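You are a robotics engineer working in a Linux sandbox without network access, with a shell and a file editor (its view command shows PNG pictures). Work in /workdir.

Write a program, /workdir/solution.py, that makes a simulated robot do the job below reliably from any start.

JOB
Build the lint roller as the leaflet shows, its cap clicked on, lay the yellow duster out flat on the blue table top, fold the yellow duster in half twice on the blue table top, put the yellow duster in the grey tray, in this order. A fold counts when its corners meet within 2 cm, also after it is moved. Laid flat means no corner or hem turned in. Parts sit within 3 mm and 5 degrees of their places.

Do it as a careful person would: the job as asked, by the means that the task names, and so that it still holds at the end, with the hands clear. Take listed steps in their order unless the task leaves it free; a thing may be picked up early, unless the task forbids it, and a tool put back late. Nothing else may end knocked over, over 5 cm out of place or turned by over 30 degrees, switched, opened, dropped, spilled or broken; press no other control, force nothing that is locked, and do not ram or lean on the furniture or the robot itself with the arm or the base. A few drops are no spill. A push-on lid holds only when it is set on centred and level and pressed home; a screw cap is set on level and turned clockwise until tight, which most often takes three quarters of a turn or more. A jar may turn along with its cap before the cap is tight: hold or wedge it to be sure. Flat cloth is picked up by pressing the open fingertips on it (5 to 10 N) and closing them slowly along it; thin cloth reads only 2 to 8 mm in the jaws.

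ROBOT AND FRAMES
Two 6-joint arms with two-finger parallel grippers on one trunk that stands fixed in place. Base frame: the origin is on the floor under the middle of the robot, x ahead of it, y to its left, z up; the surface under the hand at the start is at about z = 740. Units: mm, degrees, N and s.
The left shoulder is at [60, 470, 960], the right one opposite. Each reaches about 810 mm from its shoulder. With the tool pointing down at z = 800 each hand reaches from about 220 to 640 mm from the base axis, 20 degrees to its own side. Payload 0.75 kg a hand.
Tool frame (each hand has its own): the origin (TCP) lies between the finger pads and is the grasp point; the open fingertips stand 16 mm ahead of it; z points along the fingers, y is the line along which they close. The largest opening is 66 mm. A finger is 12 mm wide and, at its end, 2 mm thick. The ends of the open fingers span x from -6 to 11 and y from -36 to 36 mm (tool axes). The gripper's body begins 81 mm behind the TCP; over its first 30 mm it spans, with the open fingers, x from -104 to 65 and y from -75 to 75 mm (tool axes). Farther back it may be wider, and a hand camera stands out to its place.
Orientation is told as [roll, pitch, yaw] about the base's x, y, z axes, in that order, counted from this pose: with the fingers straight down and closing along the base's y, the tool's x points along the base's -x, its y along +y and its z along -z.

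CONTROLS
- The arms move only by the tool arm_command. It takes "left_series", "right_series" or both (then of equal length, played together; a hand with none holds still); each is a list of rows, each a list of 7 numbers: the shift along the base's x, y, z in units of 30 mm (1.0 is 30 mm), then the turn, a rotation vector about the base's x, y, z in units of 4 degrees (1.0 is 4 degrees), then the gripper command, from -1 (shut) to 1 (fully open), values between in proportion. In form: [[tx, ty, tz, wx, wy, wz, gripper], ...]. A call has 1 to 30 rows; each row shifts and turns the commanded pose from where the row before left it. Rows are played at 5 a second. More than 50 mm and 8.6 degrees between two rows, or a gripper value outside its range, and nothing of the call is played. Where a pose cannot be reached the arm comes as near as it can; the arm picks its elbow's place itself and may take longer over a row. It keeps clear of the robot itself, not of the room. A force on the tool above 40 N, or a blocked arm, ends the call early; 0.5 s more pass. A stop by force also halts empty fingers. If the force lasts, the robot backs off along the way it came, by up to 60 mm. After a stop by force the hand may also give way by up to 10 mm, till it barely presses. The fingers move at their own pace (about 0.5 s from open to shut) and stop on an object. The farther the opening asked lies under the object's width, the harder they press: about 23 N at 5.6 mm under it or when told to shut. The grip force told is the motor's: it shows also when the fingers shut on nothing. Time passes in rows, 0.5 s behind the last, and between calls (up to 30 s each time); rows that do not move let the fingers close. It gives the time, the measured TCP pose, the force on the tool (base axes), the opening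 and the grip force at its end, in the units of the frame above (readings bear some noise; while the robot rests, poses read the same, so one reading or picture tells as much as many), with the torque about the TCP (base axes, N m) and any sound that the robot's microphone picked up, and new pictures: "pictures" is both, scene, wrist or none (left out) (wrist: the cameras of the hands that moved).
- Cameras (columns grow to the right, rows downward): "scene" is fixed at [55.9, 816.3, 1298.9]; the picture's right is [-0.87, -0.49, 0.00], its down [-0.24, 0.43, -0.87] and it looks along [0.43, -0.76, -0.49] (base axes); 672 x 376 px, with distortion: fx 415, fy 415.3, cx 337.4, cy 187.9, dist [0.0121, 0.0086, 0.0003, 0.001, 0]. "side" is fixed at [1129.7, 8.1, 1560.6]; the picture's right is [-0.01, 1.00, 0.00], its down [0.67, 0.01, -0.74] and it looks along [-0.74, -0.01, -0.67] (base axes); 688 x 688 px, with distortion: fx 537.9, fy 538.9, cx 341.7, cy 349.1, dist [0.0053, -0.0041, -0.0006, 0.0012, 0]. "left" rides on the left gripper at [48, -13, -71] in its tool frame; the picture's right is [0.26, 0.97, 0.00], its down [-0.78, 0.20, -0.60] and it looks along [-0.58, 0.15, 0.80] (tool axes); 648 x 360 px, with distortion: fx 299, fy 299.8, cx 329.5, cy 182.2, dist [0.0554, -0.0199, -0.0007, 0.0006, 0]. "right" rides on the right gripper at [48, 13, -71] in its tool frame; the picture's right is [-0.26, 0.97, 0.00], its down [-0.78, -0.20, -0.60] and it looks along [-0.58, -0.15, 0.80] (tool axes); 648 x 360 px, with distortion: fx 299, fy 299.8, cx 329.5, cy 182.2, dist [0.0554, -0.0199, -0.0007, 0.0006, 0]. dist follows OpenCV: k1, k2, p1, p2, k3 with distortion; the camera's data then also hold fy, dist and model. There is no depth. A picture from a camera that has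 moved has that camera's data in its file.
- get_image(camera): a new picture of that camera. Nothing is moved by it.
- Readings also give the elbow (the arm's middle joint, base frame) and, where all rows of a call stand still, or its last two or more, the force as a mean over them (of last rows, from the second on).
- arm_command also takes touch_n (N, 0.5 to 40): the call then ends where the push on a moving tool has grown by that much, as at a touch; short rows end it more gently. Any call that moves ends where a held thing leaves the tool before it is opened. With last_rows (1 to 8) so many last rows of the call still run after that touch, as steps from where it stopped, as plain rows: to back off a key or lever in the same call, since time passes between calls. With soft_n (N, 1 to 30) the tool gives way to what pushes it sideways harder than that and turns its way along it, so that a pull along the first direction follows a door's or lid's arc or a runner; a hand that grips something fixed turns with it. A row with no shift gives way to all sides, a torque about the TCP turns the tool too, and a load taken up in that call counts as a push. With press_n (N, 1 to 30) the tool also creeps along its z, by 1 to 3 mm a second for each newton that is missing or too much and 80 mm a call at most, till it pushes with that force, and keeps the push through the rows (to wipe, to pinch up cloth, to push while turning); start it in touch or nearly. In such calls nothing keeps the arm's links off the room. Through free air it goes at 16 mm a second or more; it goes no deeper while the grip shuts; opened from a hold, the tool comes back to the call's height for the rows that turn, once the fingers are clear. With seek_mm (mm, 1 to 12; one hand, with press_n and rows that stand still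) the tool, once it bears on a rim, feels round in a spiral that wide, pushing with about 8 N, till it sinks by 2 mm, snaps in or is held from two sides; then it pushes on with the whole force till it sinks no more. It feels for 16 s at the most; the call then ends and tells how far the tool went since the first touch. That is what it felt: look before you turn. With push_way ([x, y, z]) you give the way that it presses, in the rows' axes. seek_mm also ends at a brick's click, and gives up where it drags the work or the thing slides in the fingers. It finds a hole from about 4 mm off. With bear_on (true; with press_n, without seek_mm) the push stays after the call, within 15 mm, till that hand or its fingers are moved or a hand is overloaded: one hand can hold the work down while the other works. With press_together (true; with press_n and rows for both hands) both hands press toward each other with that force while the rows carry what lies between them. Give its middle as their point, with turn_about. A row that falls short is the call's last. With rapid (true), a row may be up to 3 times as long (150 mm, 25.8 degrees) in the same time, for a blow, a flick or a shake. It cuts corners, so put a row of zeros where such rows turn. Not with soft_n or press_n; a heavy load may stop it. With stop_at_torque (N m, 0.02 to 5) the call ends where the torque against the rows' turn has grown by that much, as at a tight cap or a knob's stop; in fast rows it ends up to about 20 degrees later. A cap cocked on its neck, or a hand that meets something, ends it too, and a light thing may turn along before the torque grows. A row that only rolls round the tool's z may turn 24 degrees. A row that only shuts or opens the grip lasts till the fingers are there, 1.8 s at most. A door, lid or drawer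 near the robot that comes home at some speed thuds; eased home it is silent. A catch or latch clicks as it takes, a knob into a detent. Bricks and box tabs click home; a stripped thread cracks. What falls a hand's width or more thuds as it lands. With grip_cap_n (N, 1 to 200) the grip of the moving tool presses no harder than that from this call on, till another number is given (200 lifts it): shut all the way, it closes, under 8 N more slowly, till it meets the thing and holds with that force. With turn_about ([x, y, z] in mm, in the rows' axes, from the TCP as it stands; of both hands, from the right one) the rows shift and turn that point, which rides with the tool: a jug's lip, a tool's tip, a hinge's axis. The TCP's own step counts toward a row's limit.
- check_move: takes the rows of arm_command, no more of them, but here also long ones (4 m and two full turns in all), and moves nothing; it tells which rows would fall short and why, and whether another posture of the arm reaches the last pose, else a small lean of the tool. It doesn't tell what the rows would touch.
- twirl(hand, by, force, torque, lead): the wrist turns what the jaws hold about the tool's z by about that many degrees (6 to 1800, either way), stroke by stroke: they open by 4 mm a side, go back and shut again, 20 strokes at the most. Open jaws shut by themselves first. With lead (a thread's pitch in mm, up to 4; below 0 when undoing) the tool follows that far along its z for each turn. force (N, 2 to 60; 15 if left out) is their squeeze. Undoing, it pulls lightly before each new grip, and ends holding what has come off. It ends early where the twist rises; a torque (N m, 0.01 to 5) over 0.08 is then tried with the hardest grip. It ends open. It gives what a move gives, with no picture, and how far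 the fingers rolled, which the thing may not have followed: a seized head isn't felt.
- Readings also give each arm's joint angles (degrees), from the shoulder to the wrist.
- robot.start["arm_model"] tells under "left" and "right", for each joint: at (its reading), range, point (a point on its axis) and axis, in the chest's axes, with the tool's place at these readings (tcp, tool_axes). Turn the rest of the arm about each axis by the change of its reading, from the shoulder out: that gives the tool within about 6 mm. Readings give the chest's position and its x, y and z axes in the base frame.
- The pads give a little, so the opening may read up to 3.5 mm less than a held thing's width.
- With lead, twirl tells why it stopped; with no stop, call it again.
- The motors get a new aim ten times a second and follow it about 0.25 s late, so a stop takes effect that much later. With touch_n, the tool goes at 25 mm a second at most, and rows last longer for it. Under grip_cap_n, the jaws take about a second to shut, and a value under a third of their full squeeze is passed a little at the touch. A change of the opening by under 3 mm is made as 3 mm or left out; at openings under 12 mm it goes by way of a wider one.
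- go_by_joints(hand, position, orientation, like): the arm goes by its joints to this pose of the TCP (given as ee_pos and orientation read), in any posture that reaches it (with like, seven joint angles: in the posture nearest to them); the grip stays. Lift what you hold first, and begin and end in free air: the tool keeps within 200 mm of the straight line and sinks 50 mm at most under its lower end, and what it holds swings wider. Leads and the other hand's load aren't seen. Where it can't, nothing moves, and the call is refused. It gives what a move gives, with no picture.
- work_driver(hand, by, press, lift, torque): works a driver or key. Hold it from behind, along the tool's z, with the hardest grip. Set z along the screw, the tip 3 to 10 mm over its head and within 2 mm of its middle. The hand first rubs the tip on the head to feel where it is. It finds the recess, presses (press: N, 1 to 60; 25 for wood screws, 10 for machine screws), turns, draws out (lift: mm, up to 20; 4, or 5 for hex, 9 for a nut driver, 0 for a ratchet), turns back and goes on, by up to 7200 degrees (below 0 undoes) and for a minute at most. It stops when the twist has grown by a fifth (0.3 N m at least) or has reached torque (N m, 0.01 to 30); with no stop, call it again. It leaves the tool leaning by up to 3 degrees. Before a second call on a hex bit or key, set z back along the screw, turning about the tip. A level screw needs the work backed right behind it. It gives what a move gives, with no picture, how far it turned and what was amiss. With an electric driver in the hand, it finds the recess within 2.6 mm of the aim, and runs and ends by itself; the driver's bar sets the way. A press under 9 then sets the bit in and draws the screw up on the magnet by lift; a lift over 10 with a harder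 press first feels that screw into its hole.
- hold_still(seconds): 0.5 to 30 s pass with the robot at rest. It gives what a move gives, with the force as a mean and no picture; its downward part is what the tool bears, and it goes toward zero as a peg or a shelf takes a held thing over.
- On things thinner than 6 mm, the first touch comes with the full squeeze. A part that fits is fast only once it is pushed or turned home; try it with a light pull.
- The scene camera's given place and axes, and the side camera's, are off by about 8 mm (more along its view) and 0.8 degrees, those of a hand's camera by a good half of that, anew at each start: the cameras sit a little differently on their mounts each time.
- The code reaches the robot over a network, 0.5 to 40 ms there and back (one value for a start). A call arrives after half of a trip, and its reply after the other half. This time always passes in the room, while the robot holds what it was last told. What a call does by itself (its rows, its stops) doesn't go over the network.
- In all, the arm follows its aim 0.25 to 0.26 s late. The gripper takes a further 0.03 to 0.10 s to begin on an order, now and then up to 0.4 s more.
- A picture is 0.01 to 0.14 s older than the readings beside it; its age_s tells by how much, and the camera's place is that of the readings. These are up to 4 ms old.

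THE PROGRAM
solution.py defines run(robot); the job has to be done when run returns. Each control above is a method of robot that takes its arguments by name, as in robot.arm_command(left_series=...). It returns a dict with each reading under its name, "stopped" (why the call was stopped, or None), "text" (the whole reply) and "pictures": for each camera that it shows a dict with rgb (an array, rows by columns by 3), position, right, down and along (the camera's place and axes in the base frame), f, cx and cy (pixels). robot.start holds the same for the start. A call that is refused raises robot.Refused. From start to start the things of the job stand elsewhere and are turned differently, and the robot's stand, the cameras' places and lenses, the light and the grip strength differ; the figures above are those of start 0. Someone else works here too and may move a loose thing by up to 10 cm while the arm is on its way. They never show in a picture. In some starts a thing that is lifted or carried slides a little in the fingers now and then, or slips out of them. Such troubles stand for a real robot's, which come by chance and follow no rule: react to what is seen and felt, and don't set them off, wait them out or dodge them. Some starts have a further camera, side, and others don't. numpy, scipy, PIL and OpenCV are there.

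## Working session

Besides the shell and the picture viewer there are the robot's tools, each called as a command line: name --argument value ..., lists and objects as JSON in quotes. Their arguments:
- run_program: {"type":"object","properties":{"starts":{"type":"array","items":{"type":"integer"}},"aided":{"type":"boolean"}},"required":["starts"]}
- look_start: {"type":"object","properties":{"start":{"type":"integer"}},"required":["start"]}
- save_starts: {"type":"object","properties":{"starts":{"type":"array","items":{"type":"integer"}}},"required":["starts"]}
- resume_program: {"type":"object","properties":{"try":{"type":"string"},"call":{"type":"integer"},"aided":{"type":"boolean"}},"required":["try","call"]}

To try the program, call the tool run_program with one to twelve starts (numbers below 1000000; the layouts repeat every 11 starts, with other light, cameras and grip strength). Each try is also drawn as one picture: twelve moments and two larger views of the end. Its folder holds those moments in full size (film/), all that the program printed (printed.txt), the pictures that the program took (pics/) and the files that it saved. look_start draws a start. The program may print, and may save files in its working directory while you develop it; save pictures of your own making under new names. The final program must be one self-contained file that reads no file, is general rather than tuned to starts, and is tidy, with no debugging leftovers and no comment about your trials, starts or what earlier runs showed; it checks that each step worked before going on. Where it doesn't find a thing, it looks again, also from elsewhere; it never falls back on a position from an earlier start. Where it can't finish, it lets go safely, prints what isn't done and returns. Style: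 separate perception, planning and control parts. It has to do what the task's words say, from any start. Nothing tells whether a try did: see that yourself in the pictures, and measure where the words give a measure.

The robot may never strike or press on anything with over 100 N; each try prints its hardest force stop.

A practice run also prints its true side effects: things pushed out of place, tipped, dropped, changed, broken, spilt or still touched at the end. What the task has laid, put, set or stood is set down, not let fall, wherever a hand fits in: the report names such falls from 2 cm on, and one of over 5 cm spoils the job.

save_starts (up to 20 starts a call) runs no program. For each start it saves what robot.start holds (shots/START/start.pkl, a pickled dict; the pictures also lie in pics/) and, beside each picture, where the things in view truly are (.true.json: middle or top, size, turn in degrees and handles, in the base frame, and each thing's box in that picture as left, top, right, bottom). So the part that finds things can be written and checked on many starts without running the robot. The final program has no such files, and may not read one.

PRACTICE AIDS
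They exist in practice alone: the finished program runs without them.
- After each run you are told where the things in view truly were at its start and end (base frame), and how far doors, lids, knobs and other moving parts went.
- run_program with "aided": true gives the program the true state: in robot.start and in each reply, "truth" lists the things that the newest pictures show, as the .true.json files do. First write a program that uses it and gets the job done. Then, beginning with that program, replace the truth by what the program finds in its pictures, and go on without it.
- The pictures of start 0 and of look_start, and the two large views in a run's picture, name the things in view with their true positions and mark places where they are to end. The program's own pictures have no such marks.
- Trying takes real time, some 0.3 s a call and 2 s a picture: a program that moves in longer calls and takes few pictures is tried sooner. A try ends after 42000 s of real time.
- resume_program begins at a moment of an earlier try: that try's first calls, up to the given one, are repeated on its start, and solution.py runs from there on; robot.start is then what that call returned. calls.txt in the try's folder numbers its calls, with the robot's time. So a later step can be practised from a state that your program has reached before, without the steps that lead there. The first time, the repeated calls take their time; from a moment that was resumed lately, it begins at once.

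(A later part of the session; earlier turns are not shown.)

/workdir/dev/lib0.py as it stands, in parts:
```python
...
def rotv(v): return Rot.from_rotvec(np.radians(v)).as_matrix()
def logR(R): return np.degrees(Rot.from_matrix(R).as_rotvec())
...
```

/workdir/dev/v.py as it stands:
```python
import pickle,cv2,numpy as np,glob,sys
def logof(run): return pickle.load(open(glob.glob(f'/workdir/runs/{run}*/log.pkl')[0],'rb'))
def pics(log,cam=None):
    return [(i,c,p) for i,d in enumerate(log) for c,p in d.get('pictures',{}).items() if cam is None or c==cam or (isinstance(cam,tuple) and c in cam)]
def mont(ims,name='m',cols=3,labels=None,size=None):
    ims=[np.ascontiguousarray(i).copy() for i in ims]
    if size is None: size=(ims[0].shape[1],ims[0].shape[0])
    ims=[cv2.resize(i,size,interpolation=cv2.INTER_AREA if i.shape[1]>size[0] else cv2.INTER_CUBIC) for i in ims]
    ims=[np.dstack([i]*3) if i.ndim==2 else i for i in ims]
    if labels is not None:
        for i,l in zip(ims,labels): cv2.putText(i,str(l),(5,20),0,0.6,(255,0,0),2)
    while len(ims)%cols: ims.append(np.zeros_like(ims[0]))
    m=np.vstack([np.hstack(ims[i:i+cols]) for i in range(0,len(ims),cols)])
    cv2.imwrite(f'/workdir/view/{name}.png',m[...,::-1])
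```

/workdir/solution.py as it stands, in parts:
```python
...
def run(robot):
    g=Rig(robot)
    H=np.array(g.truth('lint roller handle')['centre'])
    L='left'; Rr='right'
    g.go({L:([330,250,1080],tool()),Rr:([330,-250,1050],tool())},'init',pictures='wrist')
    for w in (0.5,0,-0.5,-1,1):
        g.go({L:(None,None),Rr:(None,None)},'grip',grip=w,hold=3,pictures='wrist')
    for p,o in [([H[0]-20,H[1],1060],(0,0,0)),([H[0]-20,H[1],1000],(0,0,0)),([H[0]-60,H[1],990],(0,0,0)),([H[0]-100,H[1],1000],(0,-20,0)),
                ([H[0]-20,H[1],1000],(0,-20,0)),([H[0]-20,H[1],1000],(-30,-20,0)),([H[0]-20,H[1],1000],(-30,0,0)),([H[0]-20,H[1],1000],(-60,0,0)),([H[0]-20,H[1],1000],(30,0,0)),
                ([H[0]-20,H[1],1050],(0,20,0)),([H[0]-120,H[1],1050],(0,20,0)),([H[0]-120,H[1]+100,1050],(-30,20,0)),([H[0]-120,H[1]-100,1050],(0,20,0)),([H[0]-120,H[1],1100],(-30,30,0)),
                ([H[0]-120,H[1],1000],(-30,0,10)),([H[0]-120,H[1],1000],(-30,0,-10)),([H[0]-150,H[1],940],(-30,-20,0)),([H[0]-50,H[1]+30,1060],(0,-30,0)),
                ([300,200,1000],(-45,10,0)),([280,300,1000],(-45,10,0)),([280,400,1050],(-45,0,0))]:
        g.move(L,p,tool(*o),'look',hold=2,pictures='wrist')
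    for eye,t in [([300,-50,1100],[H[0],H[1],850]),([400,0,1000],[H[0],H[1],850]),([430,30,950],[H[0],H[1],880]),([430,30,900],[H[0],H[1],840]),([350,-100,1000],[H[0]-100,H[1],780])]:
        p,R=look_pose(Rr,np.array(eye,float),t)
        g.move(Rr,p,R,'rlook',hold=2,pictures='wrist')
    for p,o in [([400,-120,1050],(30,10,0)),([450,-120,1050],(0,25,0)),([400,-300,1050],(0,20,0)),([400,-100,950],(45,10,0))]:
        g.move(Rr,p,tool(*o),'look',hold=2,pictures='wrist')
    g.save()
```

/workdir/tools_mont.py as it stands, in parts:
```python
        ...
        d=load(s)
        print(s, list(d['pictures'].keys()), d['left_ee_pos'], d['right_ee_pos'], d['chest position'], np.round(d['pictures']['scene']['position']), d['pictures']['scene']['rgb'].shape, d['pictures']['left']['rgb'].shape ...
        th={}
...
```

View /workdir/view/m.png

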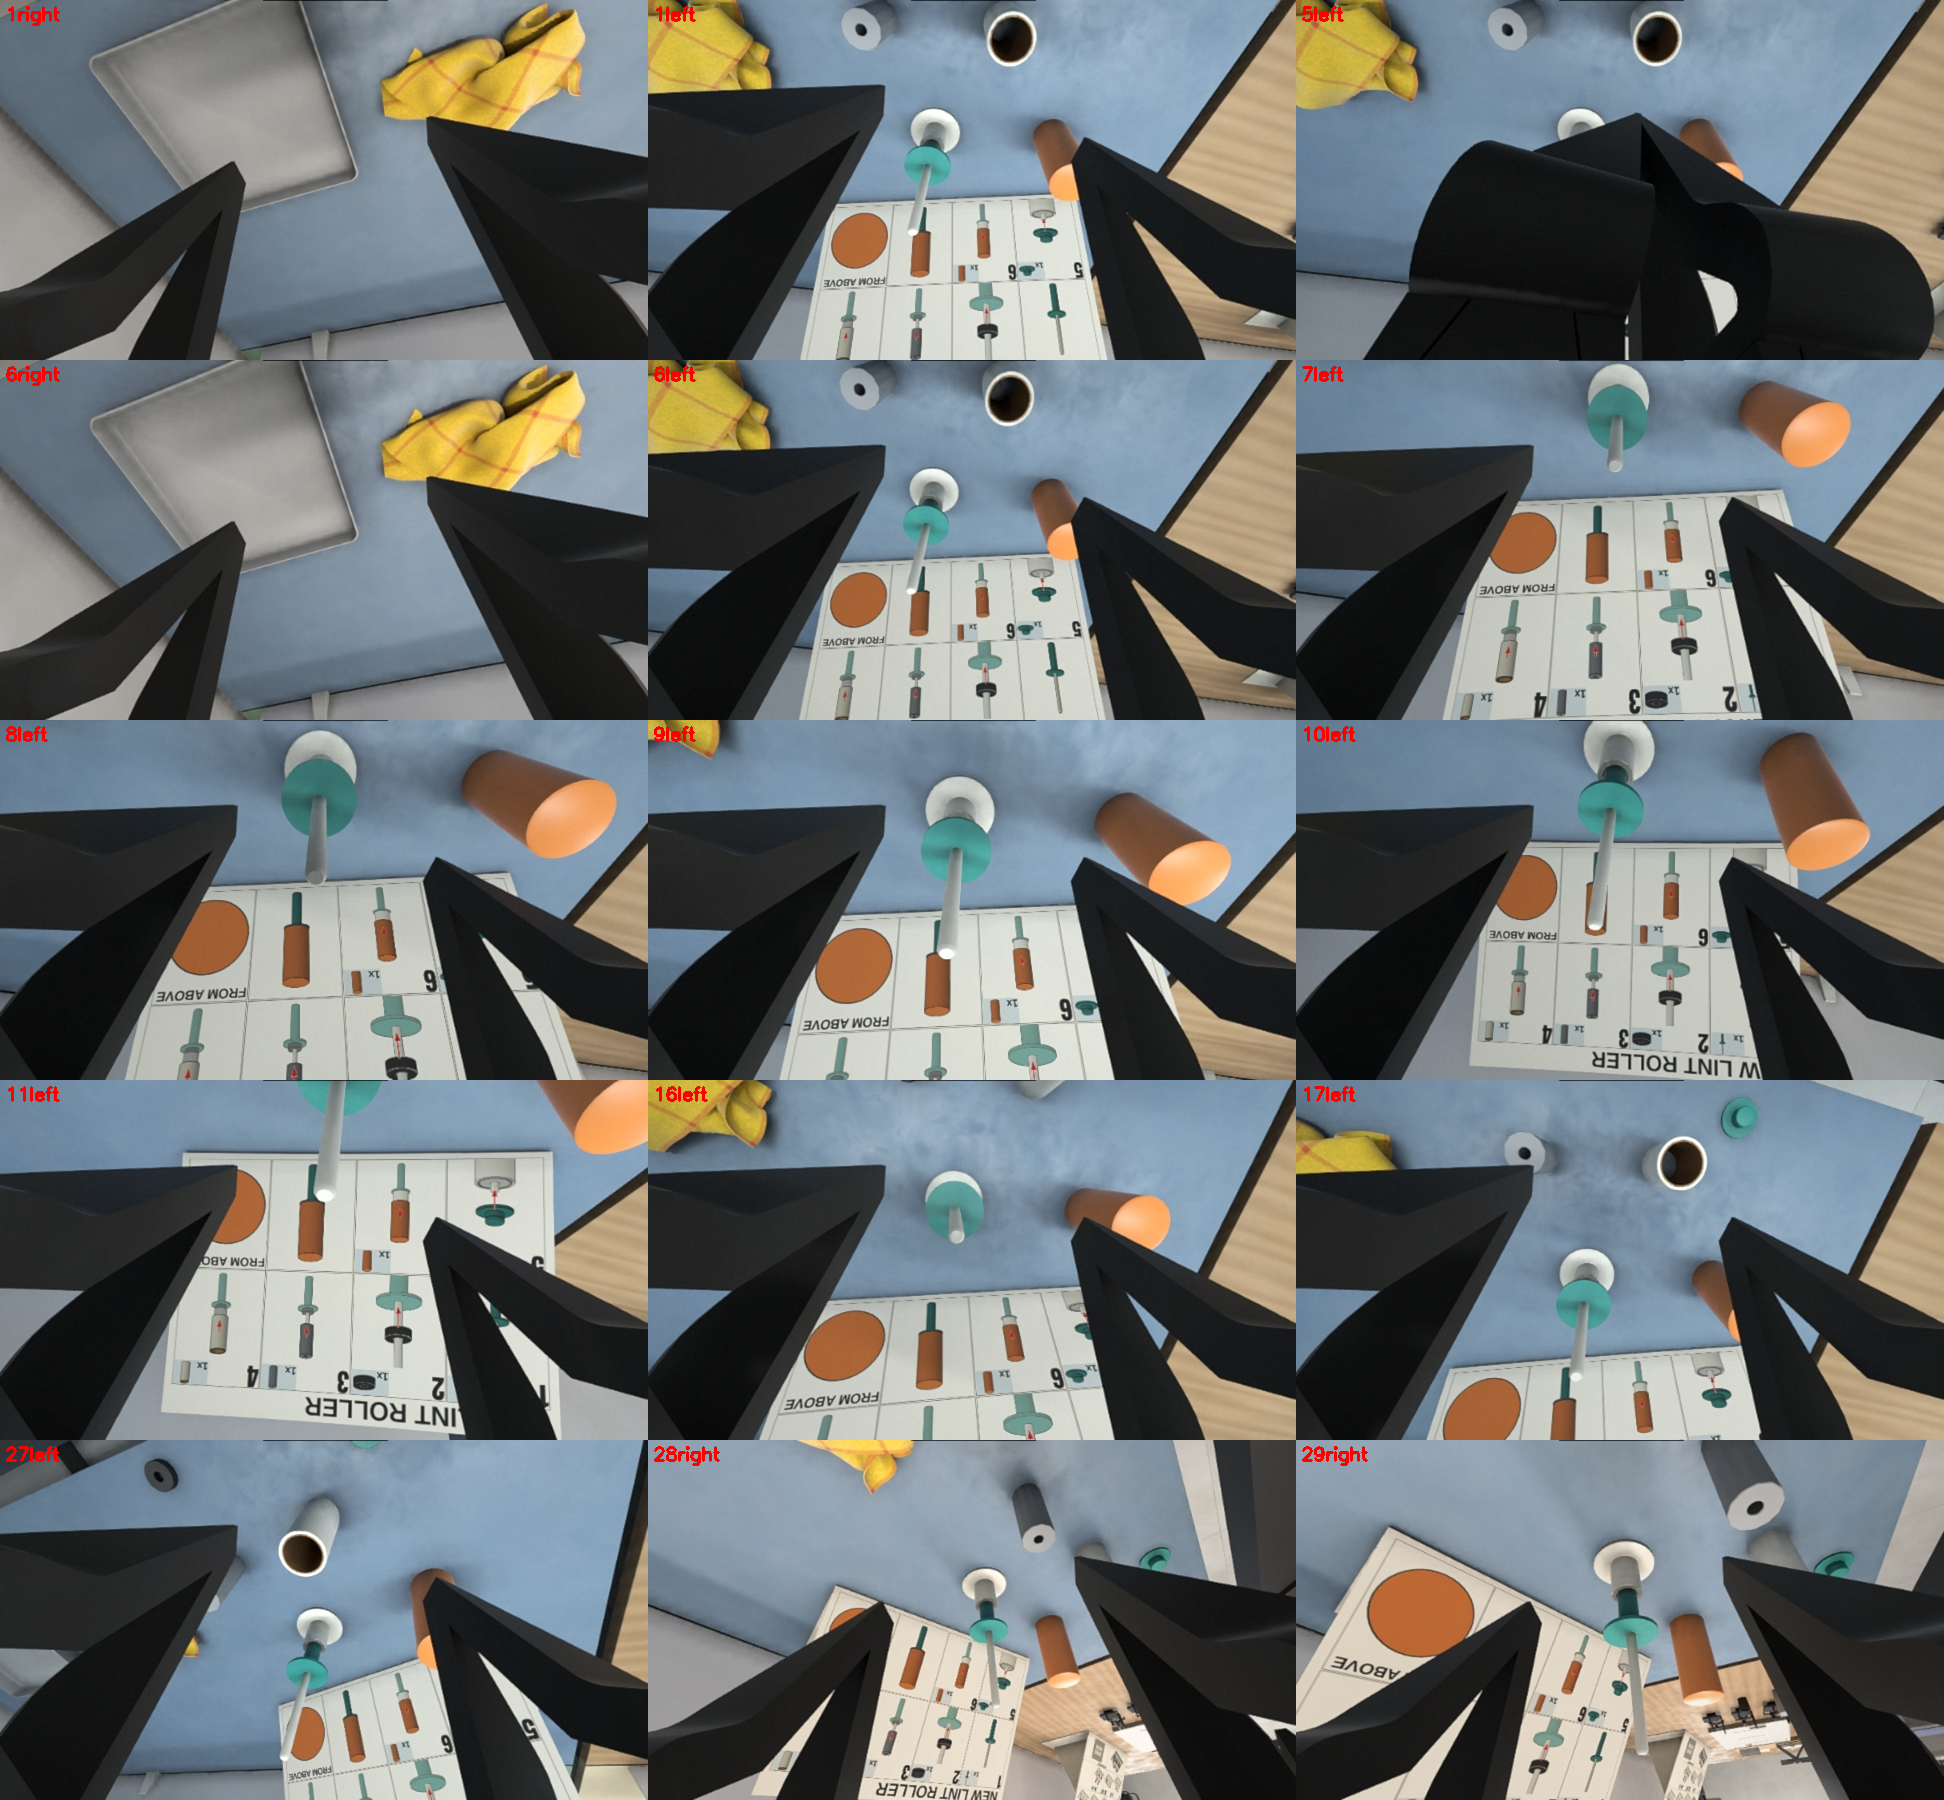

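```bash
cd /workdir/dev; python3 -c "
from v import *
L=logof('003_start0')
a=L[11]['pictures']['left']['rgb'][60:360,150:570][::-1,::-1]
b=L[31]['pictures']['right']['rgb'][::-1,::-1][30:330,120:540]
c=L[30]['pictures']['right']['rgb'][::-1,::-1][0:300,120:540]
d=L[8]['pictures']['left']['rgb'][0:200,180:460][::-1,::-1]
mont([a,b,c,d],cols=2,size=(945,675))
"
```

```text
(no output)
```

View /workdir/view/m.png

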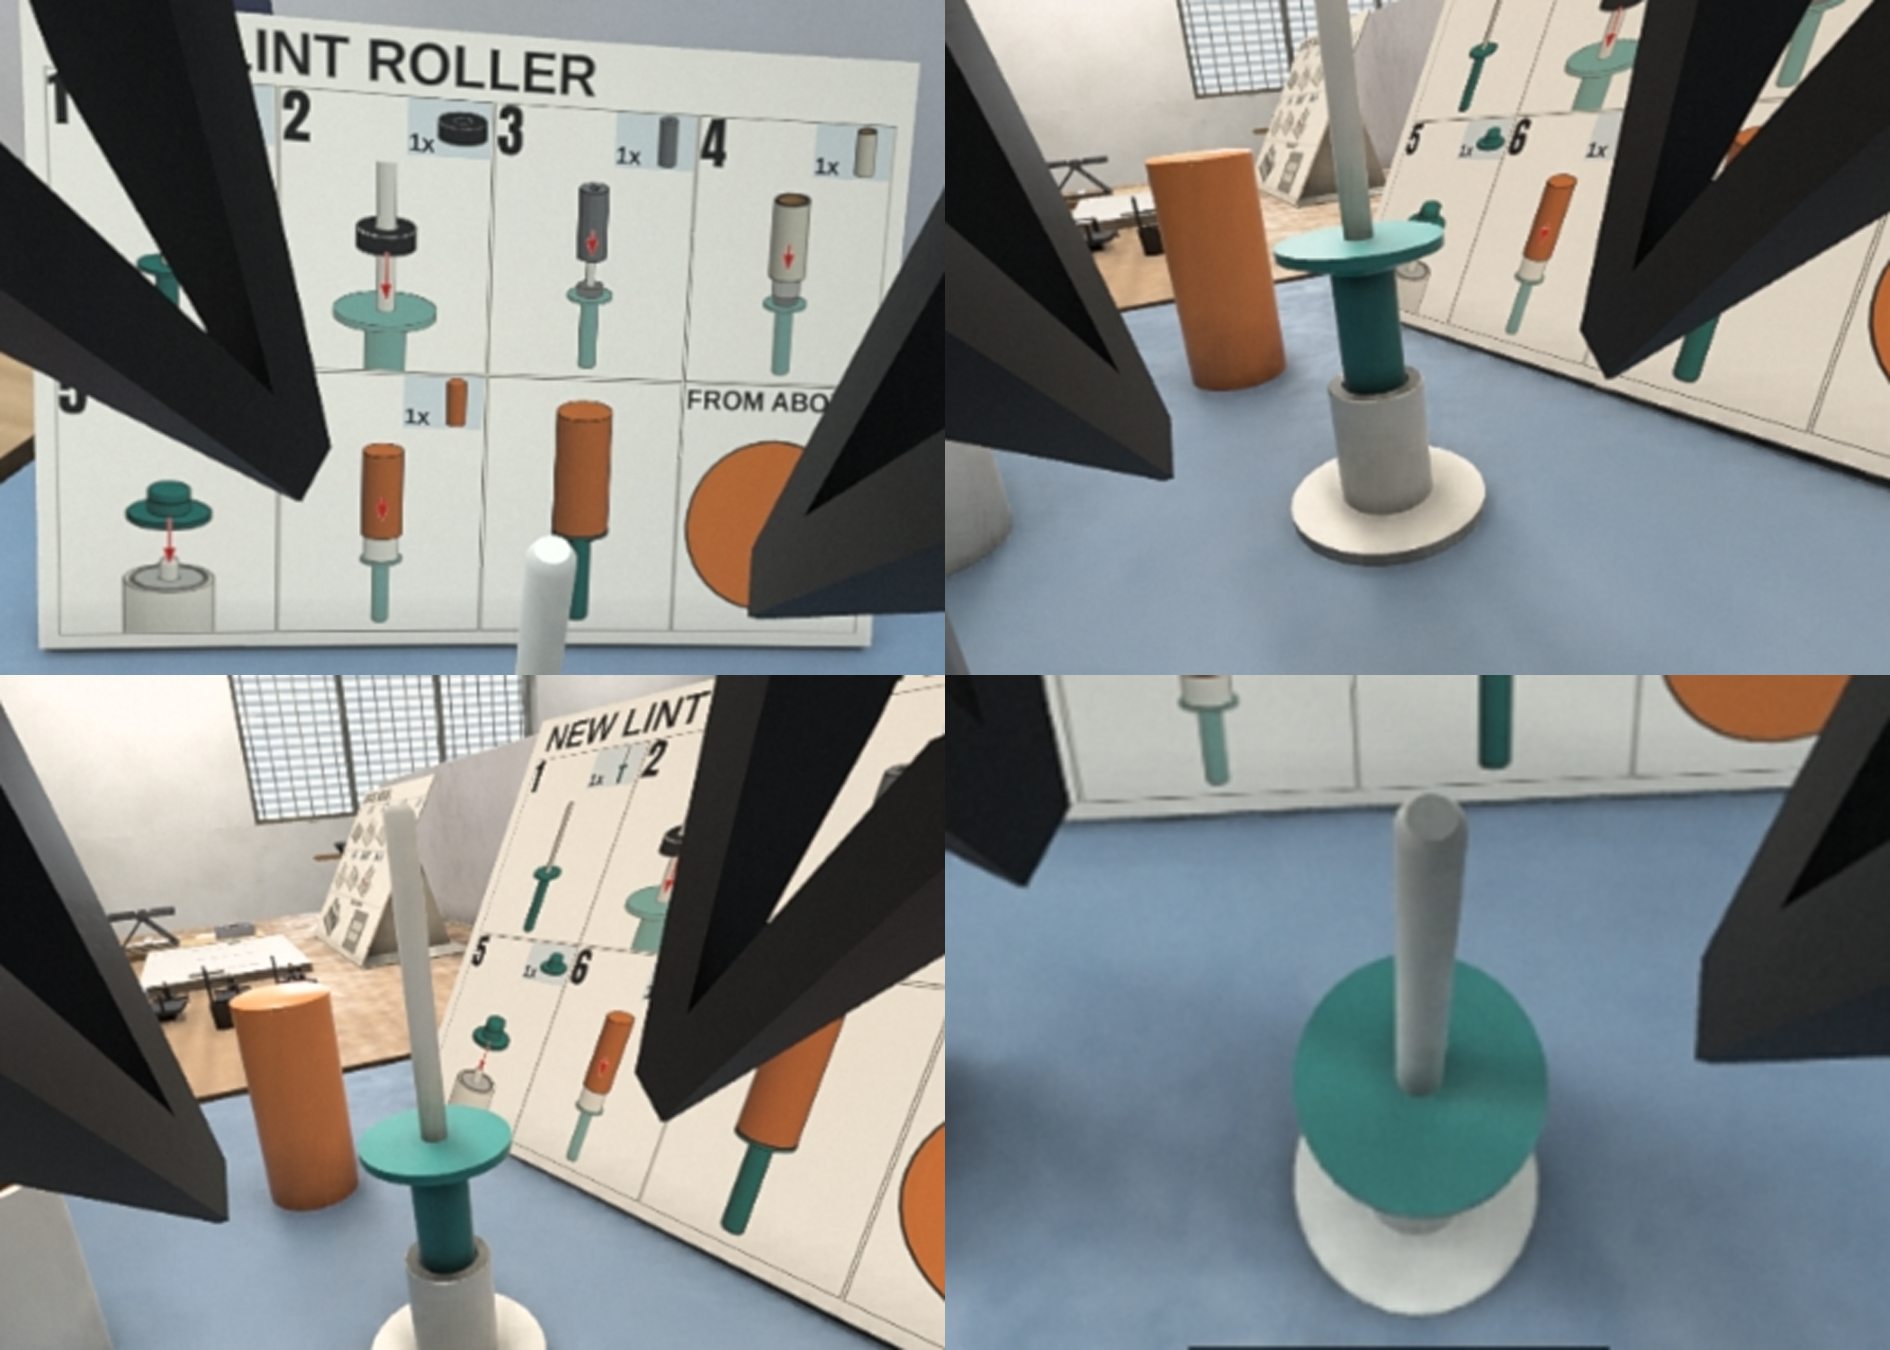

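```bash
cd /workdir/dev; cat > fit0.py <<'EOF'
import numpy as np, cv2
from scipy.optimize import least_squares
from lib0 import rotv, logR
class Cam:
    def __init__(s,p):
        s.rgb=p['rgb']; s.pos=np.array(p['position'],float)
        U,_,V=np.linalg.svd(np.column_stack([p['right'],p['down'],p['along']])); s.R=U@V
        s.K=np.array([[p['f'],0,p['cx']],[0,p.get('fy',p['f']),p['cy']],[0,0,1.]]); s.dist=np.array(p.get('dist',np.zeros(5)),float)
        s.img=cv2.GaussianBlur(s.rgb.astype(np.float32),(0,0),0.6)
    def project(s,P,pos=None,R=None):
        pos=s.pos if pos is None else pos; R=s.R if R is None else R
        q=(np.asarray(P,float)-pos)@R; z=np.maximum(q[...,2],1e-3); x=q[...,0]/z; y=q[...,1]/z
        k1,k2,p1,p2,k3=s.dist; r2=x*x+y*y; rr=np.minimum(r2,2.0); g=1+rr*(k1+rr*(k2+rr*k3))
        return np.stack([s.K[0,0]*(x*g+2*p1*x*y+p2*(rr+2*x*x))+s.K[0,2], s.K[1,1]*(y*g+p1*(rr+2*y*y)+2*p2*x*y)+s.K[1,2]],-1)
    def rays(s,uv):
        n=cv2.undistortPoints(np.asarray(uv,float).reshape(-1,1,2),s.K,s.dist).reshape(-1,2)
        return np.column_stack([n,np.ones(len(n))])@s.R.T
    def onz(s,uv,z):
        d=s.rays(uv); return s.pos+d*((z-s.pos[2])/d[:,2])[:,None]
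def hidden(C,P,cyls):
    out=np.zeros(len(P),bool); d=P-C
    for (x,y,r,z0,z1) in cyls:
        r-=.4; z0+=.3; z1-=.3
        o=C[:2]-[x,y]; a=(d[:,:2]**2).sum(1)+1e-12; b=d[:,:2]@o; disc=b*b-a*(o@o-r*r); sq=np.sqrt(np.maximum(disc,0))
        ta=(z0-C[2])/d[:,2]; tb=(z1-C[2])/d[:,2]
        t0=np.maximum(np.maximum((-b-sq)/a,np.minimum(ta,tb)),0); t1=np.minimum(np.minimum((-b+sq)/a,np.maximum(ta,tb)),1)
        out|=(disc>0)&(t1>t0)
    return out
def edges(cam,uv,n,T):
    t=np.arange(-T-1,T+1.01,.5,dtype=np.float32); tg=np.column_stack([-n[:,1],n[:,0]])
    prof=0
    for k in (-1,0,1):
        g=(uv[:,None]+t[None,:,None]*n[:,None]+k*tg[:,None]).astype(np.float32)
        prof=prof+cv2.remap(cam.img,g[...,0],g[...,1],cv2.INTER_LINEAR,borderMode=cv2.BORDER_REPLICATE)/3
    gr=np.linalg.norm(prof[:,2:]-prof[:,:-2],axis=2); tt=t[1:-1]
    peak=(gr[:,1:-1]>=gr[:,:-2])&(gr[:,1:-1]>=gr[:,2:])
    sc=np.sqrt(gr[:,1:-1])*peak*np.exp(-.5*(tt[1:-1]/(T*.8))**2)
    k=sc.argmax(1)+1; i=np.arange(len(k)); a,b,c=gr[i,k-1],gr[i,k],gr[i,k+1]
    off=tt[k]+.5*np.clip(.5*(a-c)/np.minimum(a-2*b+c,-1e-6),-1,1)
    return off,b*(sc.max(1)>0)
def finger_mask(rgb):
    g=cv2.GaussianBlur(rgb,(0,0),1).max(2)
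    m=(g<0.42*np.percentile(g[:150],60)).astype(np.uint8); m=cv2.morphologyEx(m,cv2.MORPH_OPEN,np.ones((5,5)))
    n,l=cv2.connectedComponents(m); ids=set(l[-1])|set(l[150:,0])|set(l[150:,-1]); ids.discard(0)
    return cv2.dilate(np.isin(l,list(ids)).astype(np.uint8),np.ones((9,9)))>0
DIM=dict(base_r=35,base_z=745,tube_r=15,tube_z=785,grip_r=11,fl_r=28,fl_z0=836,fl_z1=840,rod_r=5,rod_z=950,tip_r=3,tip_z=953,
 ring_r=16,ring_h=5.5,ring_z=752,drum_r=18,drum_h=5.5,drum_z=828,roll_r=23.5,roll_h=20,roll_z=840,cov_r=27.5,cov_z=865,cap_r=21.5,cap_z=744,knob_r=11,knob_z=758,tab=740)
SH={'lint roller handle':([('base_r','tab','base_z'),('tube_r','base_z','tube_z'),('grip_r','tube_z','fl_z0'),('fl_r','fl_z0','fl_z1'),('rod_r','fl_z1','rod_z')],[('tip_r','tip_z')]),
'bearing ring':([('ring_r','tab','ring_z')],[('ring_h','ring_z')]),'roller drum':([('drum_r','tab','drum_z')],[('drum_h','drum_z')]),
'fresh lint roll':([('roll_r','tab','roll_z')],[('roll_h','roll_z')]),'roller cover':([('cov_r','tab','cov_z')],[]),'roller end cap':([('cap_r','tab','cap_z'),('knob_r','cap_z','knob_z')],[])}
KEYS=list(DIM)
def samples(cam,xy,D):
    """rows: obj, ri, z0i, z1i, frac, cos, sin, istangent_circle"""
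    S=[]
    for o,(name,c) in enumerate(xy.items()):
        cyl,circ=SH[name]; v=cam.pos[:2]-c; dist=np.linalg.norm(v); a0=np.arctan2(v[1],v[0])
        cs=list(circ)+[(r,z) for r,a,b in cyl for z in (a,b) if not(r=='rod_r' and z=='rod_z')]
        for r,z in cs:
            n=int(np.clip(D[r]*299/np.linalg.norm(cam.pos-[*c,D[z]])*2,10,80))
            for a in np.arange(n)*2*np.pi/n: S.append((o,KEYS.index(r),KEYS.index(z),KEYS.index(z),0,np.cos(a),np.sin(a),1))
        for r,za,zb in cyl:
            if dist>D[r]*1.3 and D[zb]-D[za]>20:
                for sg in (-1,1):
                    a=a0+sg*np.arccos(D[r]/dist)
                    for f in np.linspace(.05,.95,int((D[zb]-D[za])/5)): S.append((o,KEYS.index(r),KEYS.index(za),KEYS.index(zb),f,np.cos(a),np.sin(a),0))
    return np.array(S)
def pts(S,XY,d):
    I=S[:,:4].astype(int); return np.column_stack([XY[I[:,0]]+d[I[:,1]][:,None]*S[:,5:7], d[I[:,2]]*(1-S[:,4])+d[I[:,3]]*S[:,4]])
def match(cam,xy,D,T):
    S=samples(cam,xy,D); XY=np.array(list(xy.values())); d=np.array([D[k] for k in KEYS],float); P=pts(S,XY,d)
    tg=np.where(S[:,7:8]>0,np.column_stack([-S[:,6],S[:,5],0*S[:,5]]),[0,0,1.])
    cyls=[(*c,D[r],D[a],D[b]) for n,c in xy.items() for r,a,b in SH[n][0]]
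    uv=cam.project(P); t=cam.project(P+.1*tg)-uv; t/=np.linalg.norm(t,axis=1)[:,None]+1e-9; n=np.column_stack([t[:,1],-t[:,0]])
    h,w=cam.rgb.shape[:2]
    ok=~hidden(cam.pos,P,cyls)&(uv>4).all(1)&(uv[:,0]<w-5)&(uv[:,1]<h-5)&((P-cam.pos)@cam.R[:,2]>20)
    ok[ok]=~cam.fm[uv[ok,1].astype(int),uv[ok,0].astype(int)]
    S,P,uv,n=S[ok],P[ok],uv[ok],n[ok]
    if len(S)==0: return S,P,uv,n,np.zeros(0)
    off,st=edges(cam,uv,n,T)
    return S,P,uv+off[:,None]*n,n,np.clip((st-4)/15,0,1)
def fitcam(cam,xy,D,Ts=(8,5,3,2,2)):
    p0,R0=cam.pos.copy(),cam.R.copy()
    for T in Ts:
        S,P,q,n,w=match(cam,xy,D,T)
        if len(S)<30: return None
        def f(x):
            pos=cam.pos+x[:3]; R=rotv(x[3:])@cam.R
            return np.r_[w*((cam.project(P,pos,R)-q)*n).sum(1),(pos-p0)/20,logR(R@R0.T)/4]
        r=least_squares(f,np.zeros(6),loss='cauchy',f_scale=T/5)
        cam.pos=cam.pos+r.x[:3]; cam.R=rotv(r.x[3:])@cam.R
    cam.cov=np.linalg.inv(r.jac.T@r.jac)*0.3**2
    return np.median(np.abs(r.fun[:-6][w>.5])),len(S)
def coarse(cam,xy,D):
    g=np.sqrt(sum((cv2.Sobel(cam.img,cv2.CV_32F,*o)**2).sum(2) for o in ((1,0),(0,1)))); g=np.minimum(g,120)*~cam.fm
    g=cv2.GaussianBlur(g,(0,0),1.5)-cv2.GaussianBlur(g,(0,0),6)
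    S,P,q,n,w=match(cam,xy,D,1); best=(-1e9,)
    uv=cam.project(P); h,wd=g.shape
    if len(uv)<30: return
    for rz in np.arange(-6,6.1,1.5):
        R=cam.R@rotv([0,0,rz])
        u=cam.project(P,cam.pos,R); T=np.zeros((h,wd),np.float32); ok=(u>0).all(1)&(u[:,0]<wd-1)&(u[:,1]<h-1); np.add.at(T,(np.round(u[ok,1]).astype(int),np.round(u[ok,0]).astype(int)),1)
        m=cv2.matchTemplate(cv2.copyMakeBorder(g.astype(np.float32),45,45,45,45,cv2.BORDER_CONSTANT),T,cv2.TM_CCORR); j,i=np.unravel_index(m.argmax(),m.shape)
        if m.max()>best[0]: best=(m.max(),R,u,i-45,j-45)
    _,R,u,di,dj=best
    r=least_squares(lambda x:np.r_[(cam.project(P,cam.pos,rotv(x)@R)-u-[di,dj]).ravel()],np.zeros(3)); cam.R=rotv(r.x)@R
def overlay(cam,xy,D,k=2):
    S,P,q,n,w=match(cam,xy,D,2); im=cv2.resize(cam.rgb,None,fx=k,fy=k,interpolation=cv2.INTER_CUBIC)
    for u in cam.project(P): cv2.circle(im,tuple(np.round((u+.5)*k-.5).astype(int).tolist()),1,(255,0,0),-1)
    return im
EOF
cat > cal1.py <<'EOF'
from v import *; from fit0 import *; from lib0 import *
import sys
L=logof(sys.argv[1]); xy={}
for d in L:
    for t in d.get('truth',[]):
        if t['name'] in SH: xy[t['name']]=np.array(t['centre'][:2])
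ims=[];lab=[]
for i,c,p in pics(L,('left','right')):
    if i in (2,3,4,5) or (c=='right' and (i<28 or i>32)): continue
    cam=Cam(p); cam.fm=finger_mask(cam.rgb); p0,R0_=cam.pos.copy(),cam.R.copy()
    coarse(cam,xy,DIM); r=fitcam(cam,xy,DIM,(10,8,5,3,2,2))
    if r: print(i,c,np.round(r,2),np.round(cam.pos-p0,1),np.round(logR(cam.R@R0_.T),2),np.round(np.sqrt(np.diag(cam.cov)),2))
    ims.append(overlay(cam,xy,DIM,1)); lab.append(i)
mont(ims[1:25:2],labels=lab[1:25:2])
EOF
time python3 cal1.py 003_start0
```

```text
0 left [3.40e-01 4.68e+02] [3.5 1.3 4.2] [ 0.21  1.25 -1.5 ] [0.28 0.23 0.17 0.04 0.05 0.02]
1 left [3.5e-01 5.1e+02] [4.  0.5 4.9] [ 0.31  1.32 -1.48] [0.34 0.26 0.21 0.04 0.06 0.02]
6 left [3.30e-01 5.13e+02] [ 3.9 -0.4  5.1] [ 0.43  1.34 -1.43] [0.33 0.26 0.21 0.04 0.06 0.02]
7 left [  0.31 310.  ] [2.1 1.1 5.4] [ 0.11  0.86 -1.6 ] [0.33 0.23 0.21 0.05 0.06 0.03]
8 left [3.60e-01 3.67e+02] [1.6 0.7 4.6] [ 0.24  0.71 -1.56] [0.18 0.11 0.11 0.03 0.04 0.02]
9 left [  0.44 379.  ] [2.8 0.6 4.6] [ 0.3   1.12 -1.52] [0.27 0.19 0.17 0.04 0.06 0.03]
10 left [3.20e-01 3.96e+02] [1.8 3.6 6.1] [ 0.82  1.48 -1.55] [0.21 0.21 0.2  0.04 0.05 0.03]
11 left [  0.13 123.  ] [-1.1  2.3  4.7] [ 0.71  0.73 -1.66] [0.27 0.17 0.18 0.04 0.06 0.04]
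12 left [ 0.15 86.  ] [ 2.8 -1.6  3.7] [ 0.6   1.3  -0.07] [0.79 1.69 0.51 0.05 0.09 1.16]
13 left [2.30e-01 2.34e+02] [1.6 0.3 2.1] [-0.07  0.68 -1.42] [0.46 1.42 0.26 0.04 0.06 1.17]
14 left [  0.33 275.  ] [1.5 0.9 3.5] [-0.43  0.87 -1.7 ] [0.25 0.15 0.15 0.03 0.06 0.03]
15 left [  0.27 261.  ] [2.1 1.3 2.4] [ 0.29  0.86 -1.26] [0.25 0.14 0.24 0.03 0.06 0.03]
16 left [2.50e-01 2.87e+02] [4.1 2.3 6.1] [-0.57  0.86 -1.66] [0.33 0.19 0.2  0.04 0.06 0.03]
17 left [3.30e-01 5.77e+02] [3.2 1.8 4.2] [-0.53  0.84 -1.66] [0.26 0.17 0.13 0.03 0.04 0.02]
18 left [3.30e-01 5.57e+02] [ 4.9 -1.6  5. ] [-0.41  1.59 -1.31] [0.21 0.21 0.14 0.04 0.04 0.02]
19 left [3.60e-01 5.41e+02] [5.  2.2 4.8] [-0.27  1.05 -1.74] [0.31 0.26 0.18 0.05 0.05 0.02]
20 left [3.40e-01 5.45e+02] [5.6 0.6 4.2] [-0.4   1.31 -1.62] [0.31 0.23 0.14 0.04 0.05 0.02]
21 left [  0.48 458.  ] [3.2 1.4 4.6] [ 0.57  1.36 -1.33] [0.23 0.16 0.18 0.03 0.05 0.03]
22 left [  0.43 373.  ] [3.3 1.6 3.3] [ 0.02  0.65 -1.48] [0.2  0.12 0.15 0.02 0.05 0.02]
23 left [  0.5 373. ] [3.2 1.8 2.4] [ 1.    0.55 -0.74] [0.08 0.08 0.09 0.03 0.03 0.02]
24 left [ 0.12 78.  ] [-3.   6.7  5.5] [ 0.86  0.86 -2.05] [0.6  0.77 0.73 0.13 0.15 0.21]
25 left [  0.46 420.  ] [4.6 0.4 4.7] [ 0.23  1.33 -1.37] [0.18 0.24 0.13 0.05 0.04 0.03]
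26 left [3.40e-01 6.28e+02] [4.2 0.4 4.2] [-0.11  1.32 -1.31] [0.14 0.18 0.11 0.03 0.03 0.02]
27 left [2.9e-01 5.3e+02] [ 2.9 -1.4  4.6] [-0.17  1.12 -1.41] [0.19 0.2  0.2  0.04 0.03 0.02]
28 right [3.4e-01 4.7e+02] [-1.1 -8.5  1.2] [ 0.63  2.84 -3.51] [0.3  0.27 0.38 0.05 0.04 0.03]
29 right [4.00e-01 5.56e+02] [ -0.7 -10.4  -0.9] [ 0.75  3.12 -3.27] [0.15 0.11 0.17 0.03 0.02 0.02]
30 right [3.80e-01 5.85e+02] [ -1.  -12.   -2.1] [ 1.35  3.62 -3.28] [0.19 0.12 0.17 0.03 0.03 0.04]
31 right [4.80e-01 5.86e+02] [-1.5 -9.2 -2.3] [ 1.35  3.98 -3.92] [0.12 0.09 0.08 0.02 0.02 0.03]
32 right [3.60e-01 6.32e+02] [ -0.4 -11.6   0.7] [ 0.79  3.05 -4.16] [0.22 0.15 0.24 0.03 0.03 0.03]
real	0m5.477s
user	0m5.286s
sys	0m0.322s
```

View /workdir/view/m.png

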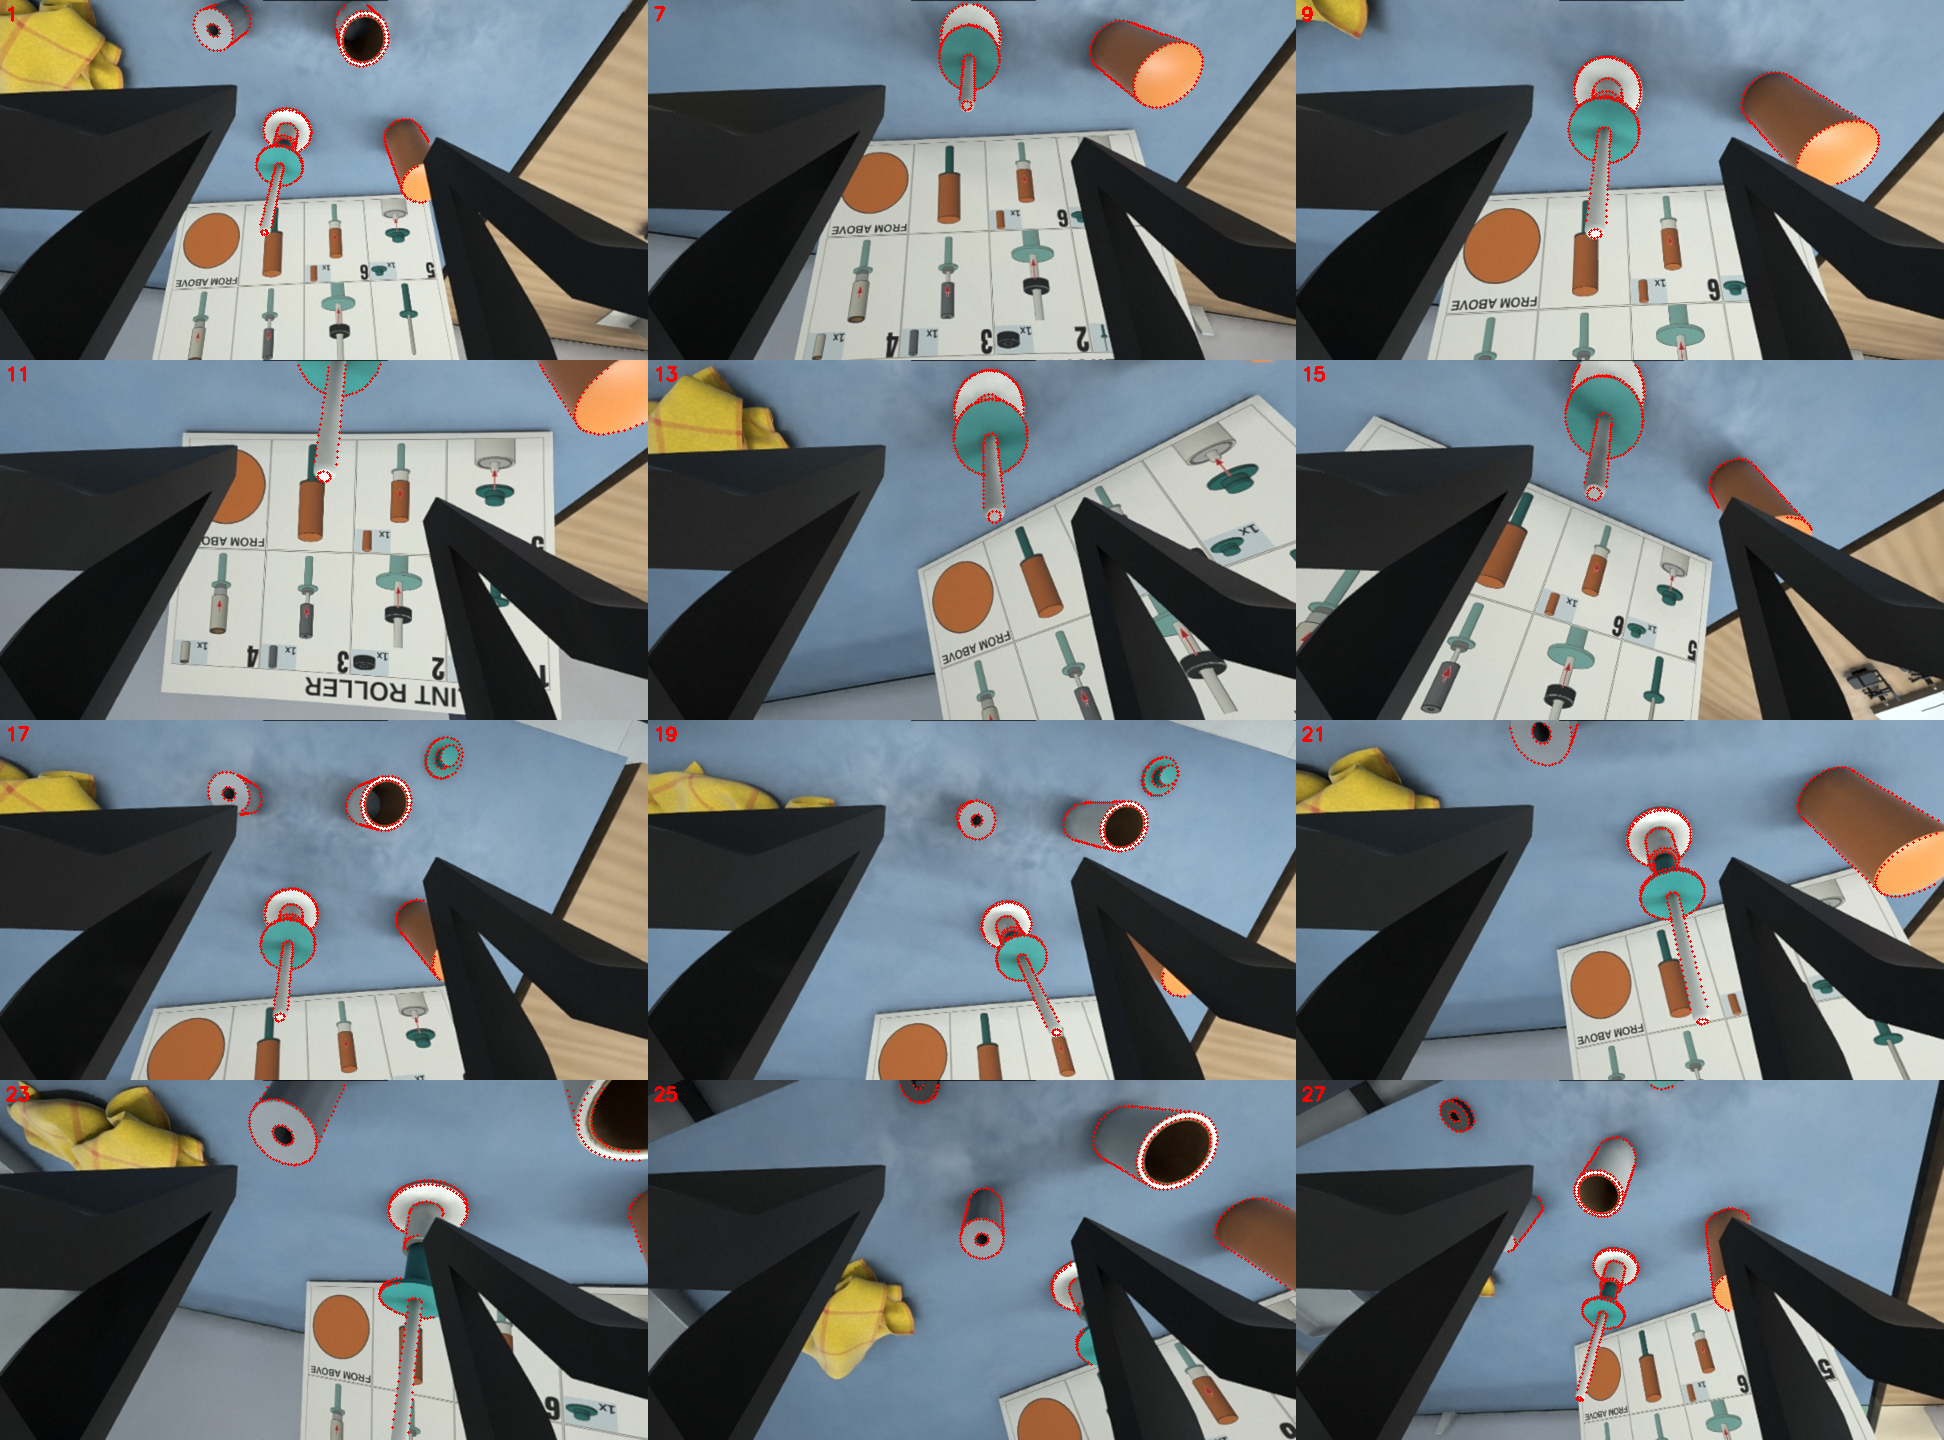

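```bash
cd /workdir/dev; cat > cal2.py <<'EOF'
from v import *; from fit0 import *; from lib0 import *
from scipy.sparse import lil_matrix
np.set_printoptions(suppress=True,linewidth=200)
D=dict(DIM); runs=[]
for run in ('003_start0','003_start4','003_start7'):
    L=logof(run); xy={}
    for d in L:
        for t in d.get('truth',[]):
            if t['name'] in SH: xy[t['name']]=np.array(t['centre'][:2])
    cams=[]
    for i,c,p in pics(L,('left','right')):
        if i in (2,3,4,5) or (c=='right' and (i<28 or i>32)): continue
        cam=Cam(p); cam.fm=finger_mask(cam.rgb); cam.p0,cam.R0=cam.pos.copy(),cam.R.copy(); cam.d=L[i]; cam.h=c; cam.i=i
        coarse(cam,xy,D); r=fitcam(cam,xy,D,(10,8,5,3,2,2))
        if r and r[1]>150 and r[0]<0.6: cams.append(cam)
    runs.append((xy,cams,{k:v.copy() for k,v in xy.items()}))
fixed=['tab','cov_z','roll_z','drum_z','ring_z','knob_z']
for it in range(5):
    M=[[match(c,xy,D,3 if it<2 else 1.5) for c in cams] for xy,cams,_ in runs]
    d0=np.array([D[k] for k in KEYS],float); nd=len(KEYS)
    idx=nd; oi=[]; ci=[]
    for xy,cams,_ in runs:
        oi.append(idx); idx+=2*len(xy); ci.append(idx); idx+=6*len(cams)
    H=np.zeros((idx,idx)); g=np.zeros(idx); allr=[]
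    for (xy,cams,xy0),o,c0,Ms in zip(runs,oi,ci,M):
        XY=np.array(list(xy.values()))
        for k,(cam,(S,P,q,n,w)) in enumerate(zip(cams,Ms)):
            def f(x): return ((cam.project(pts(S,XY+x[nd:nd+XY.size].reshape(-1,2),d0+x[:nd]),cam.pos+x[-6:-3],rotv(x[-3:])@cam.R)-q)*n).sum(1)
            m=nd+XY.size+6; r=f(np.zeros(m)); J=np.column_stack([(f(np.eye(m)[j]*.01)-r)/.01 for j in range(m)])
            W=w**2/(1+(r/.4)**2)/.3**2; I=np.r_[:nd,o:o+XY.size,c0+6*k:c0+6*k+6]
            H[np.ix_(I,I)]+=J.T@(W[:,None]*J); g[I]+=J.T@(W*r); allr.append(r[w>.5])
            I=I[-6:]; pr=np.array([1/100]*3+[1/9]*3); H[I,I]+=pr; g[I]+=pr*np.r_[cam.pos-cam.p0,logR(cam.R@cam.R0.T)]
        I=np.r_[o:o+XY.size]; H[I,I]+=30/.3**2; g[I]+=30/.3**2*(XY-np.array(list(xy0.values()))).ravel()
    for j,k in enumerate(KEYS): H[j,j]+=1e8 if k in fixed else 1
    x=-np.linalg.solve(H,g)
    for j,k in enumerate(KEYS): D[k]+=x[j]
    for (xy,cams,_),o,c0 in zip(runs,oi,ci):
        for j,k in enumerate(xy): xy[k]=xy[k]+x[o+2*j:o+2*j+2]
        for k,cam in enumerate(cams): cam.pos=cam.pos+x[c0+6*k:c0+6*k+3]; cam.R=rotv(x[c0+6*k+3:c0+6*k+6])@cam.R
    print(it,np.median(np.abs(np.concatenate(allr))))
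print({k:round(float(v),2) for k,v in D.items()})
for xy,cams,xy0 in runs: print([np.round(xy[k]-xy0[k],1) for k in xy],len(cams))
out=[]
for xy,cams,_ in runs:
    o=[]
    for c in cams:
        fitcam(c,xy,D,(1.5,1.5)); o.append(dict(h=c.h,i=c.i,p0=c.p0,R0=c.R0,pos=c.pos,R=c.R,cov=c.cov,d={k:v for k,v in c.d.items() if k not in('pictures',)}))
    out.append(o)
pickle.dump((D,out),open('cal2.pkl','wb'))
EOF
time python3 cal2.py
```

```text
0 0.4024881224211991
1 0.31116449219991066
2 0.2515676876744898
3 0.22237632693517895
4 0.20694994581127052
{'base_r': 36.01, 'base_z': 745.1, 'tube_r': 16.42, 'tube_z': 788.67, 'grip_r': 10.86, 'fl_r': 28.0, 'fl_z0': 837.39, 'fl_z1': 841.32, 'rod_r': 4.99, 'rod_z': 950.0, 'tip_r': 3.5, 'tip_z': 953.99, 'ring_r': 16.25, 'ring_h': 5.25, 'ring_z': 752.0, 'drum_r': 18.12, 'drum_h': 5.15, 'drum_z': 828.0, 'roll_r': 23.49, 'roll_h': 19.76, 'roll_z': 840.0, 'cov_r': 27.18, 'cov_z': 865.0, 'cap_r': 21.75, 'cap_z': 744.46, 'knob_r': 10.53, 'knob_z': 758.0, 'tab': 740.0}
[array([-0.2, -0.3]), array([0., 0.]), array([0.1, 0.2]), array([-0.1,  0.1]), array([-0.1,  0.1]), array([ 0.1, -0. ])] 26
[array([-0.1, -0. ]), array([-0.1, -0.1]), array([-0.2,  0.5]), array([ 0.1, -0.2]), array([-0.1, -0.2]), array([ 0.3, -0. ])] 26
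[array([-0.2, -0.1]), array([ 0.1, -0.3]), array([0.1, 0.6]), array([-0.3, -0.3]), array([-0.1,  0. ]), array([0.5, 0.1])] 27
real	0m18.505s
user	0m19.987s
sys	0m0.742s
```

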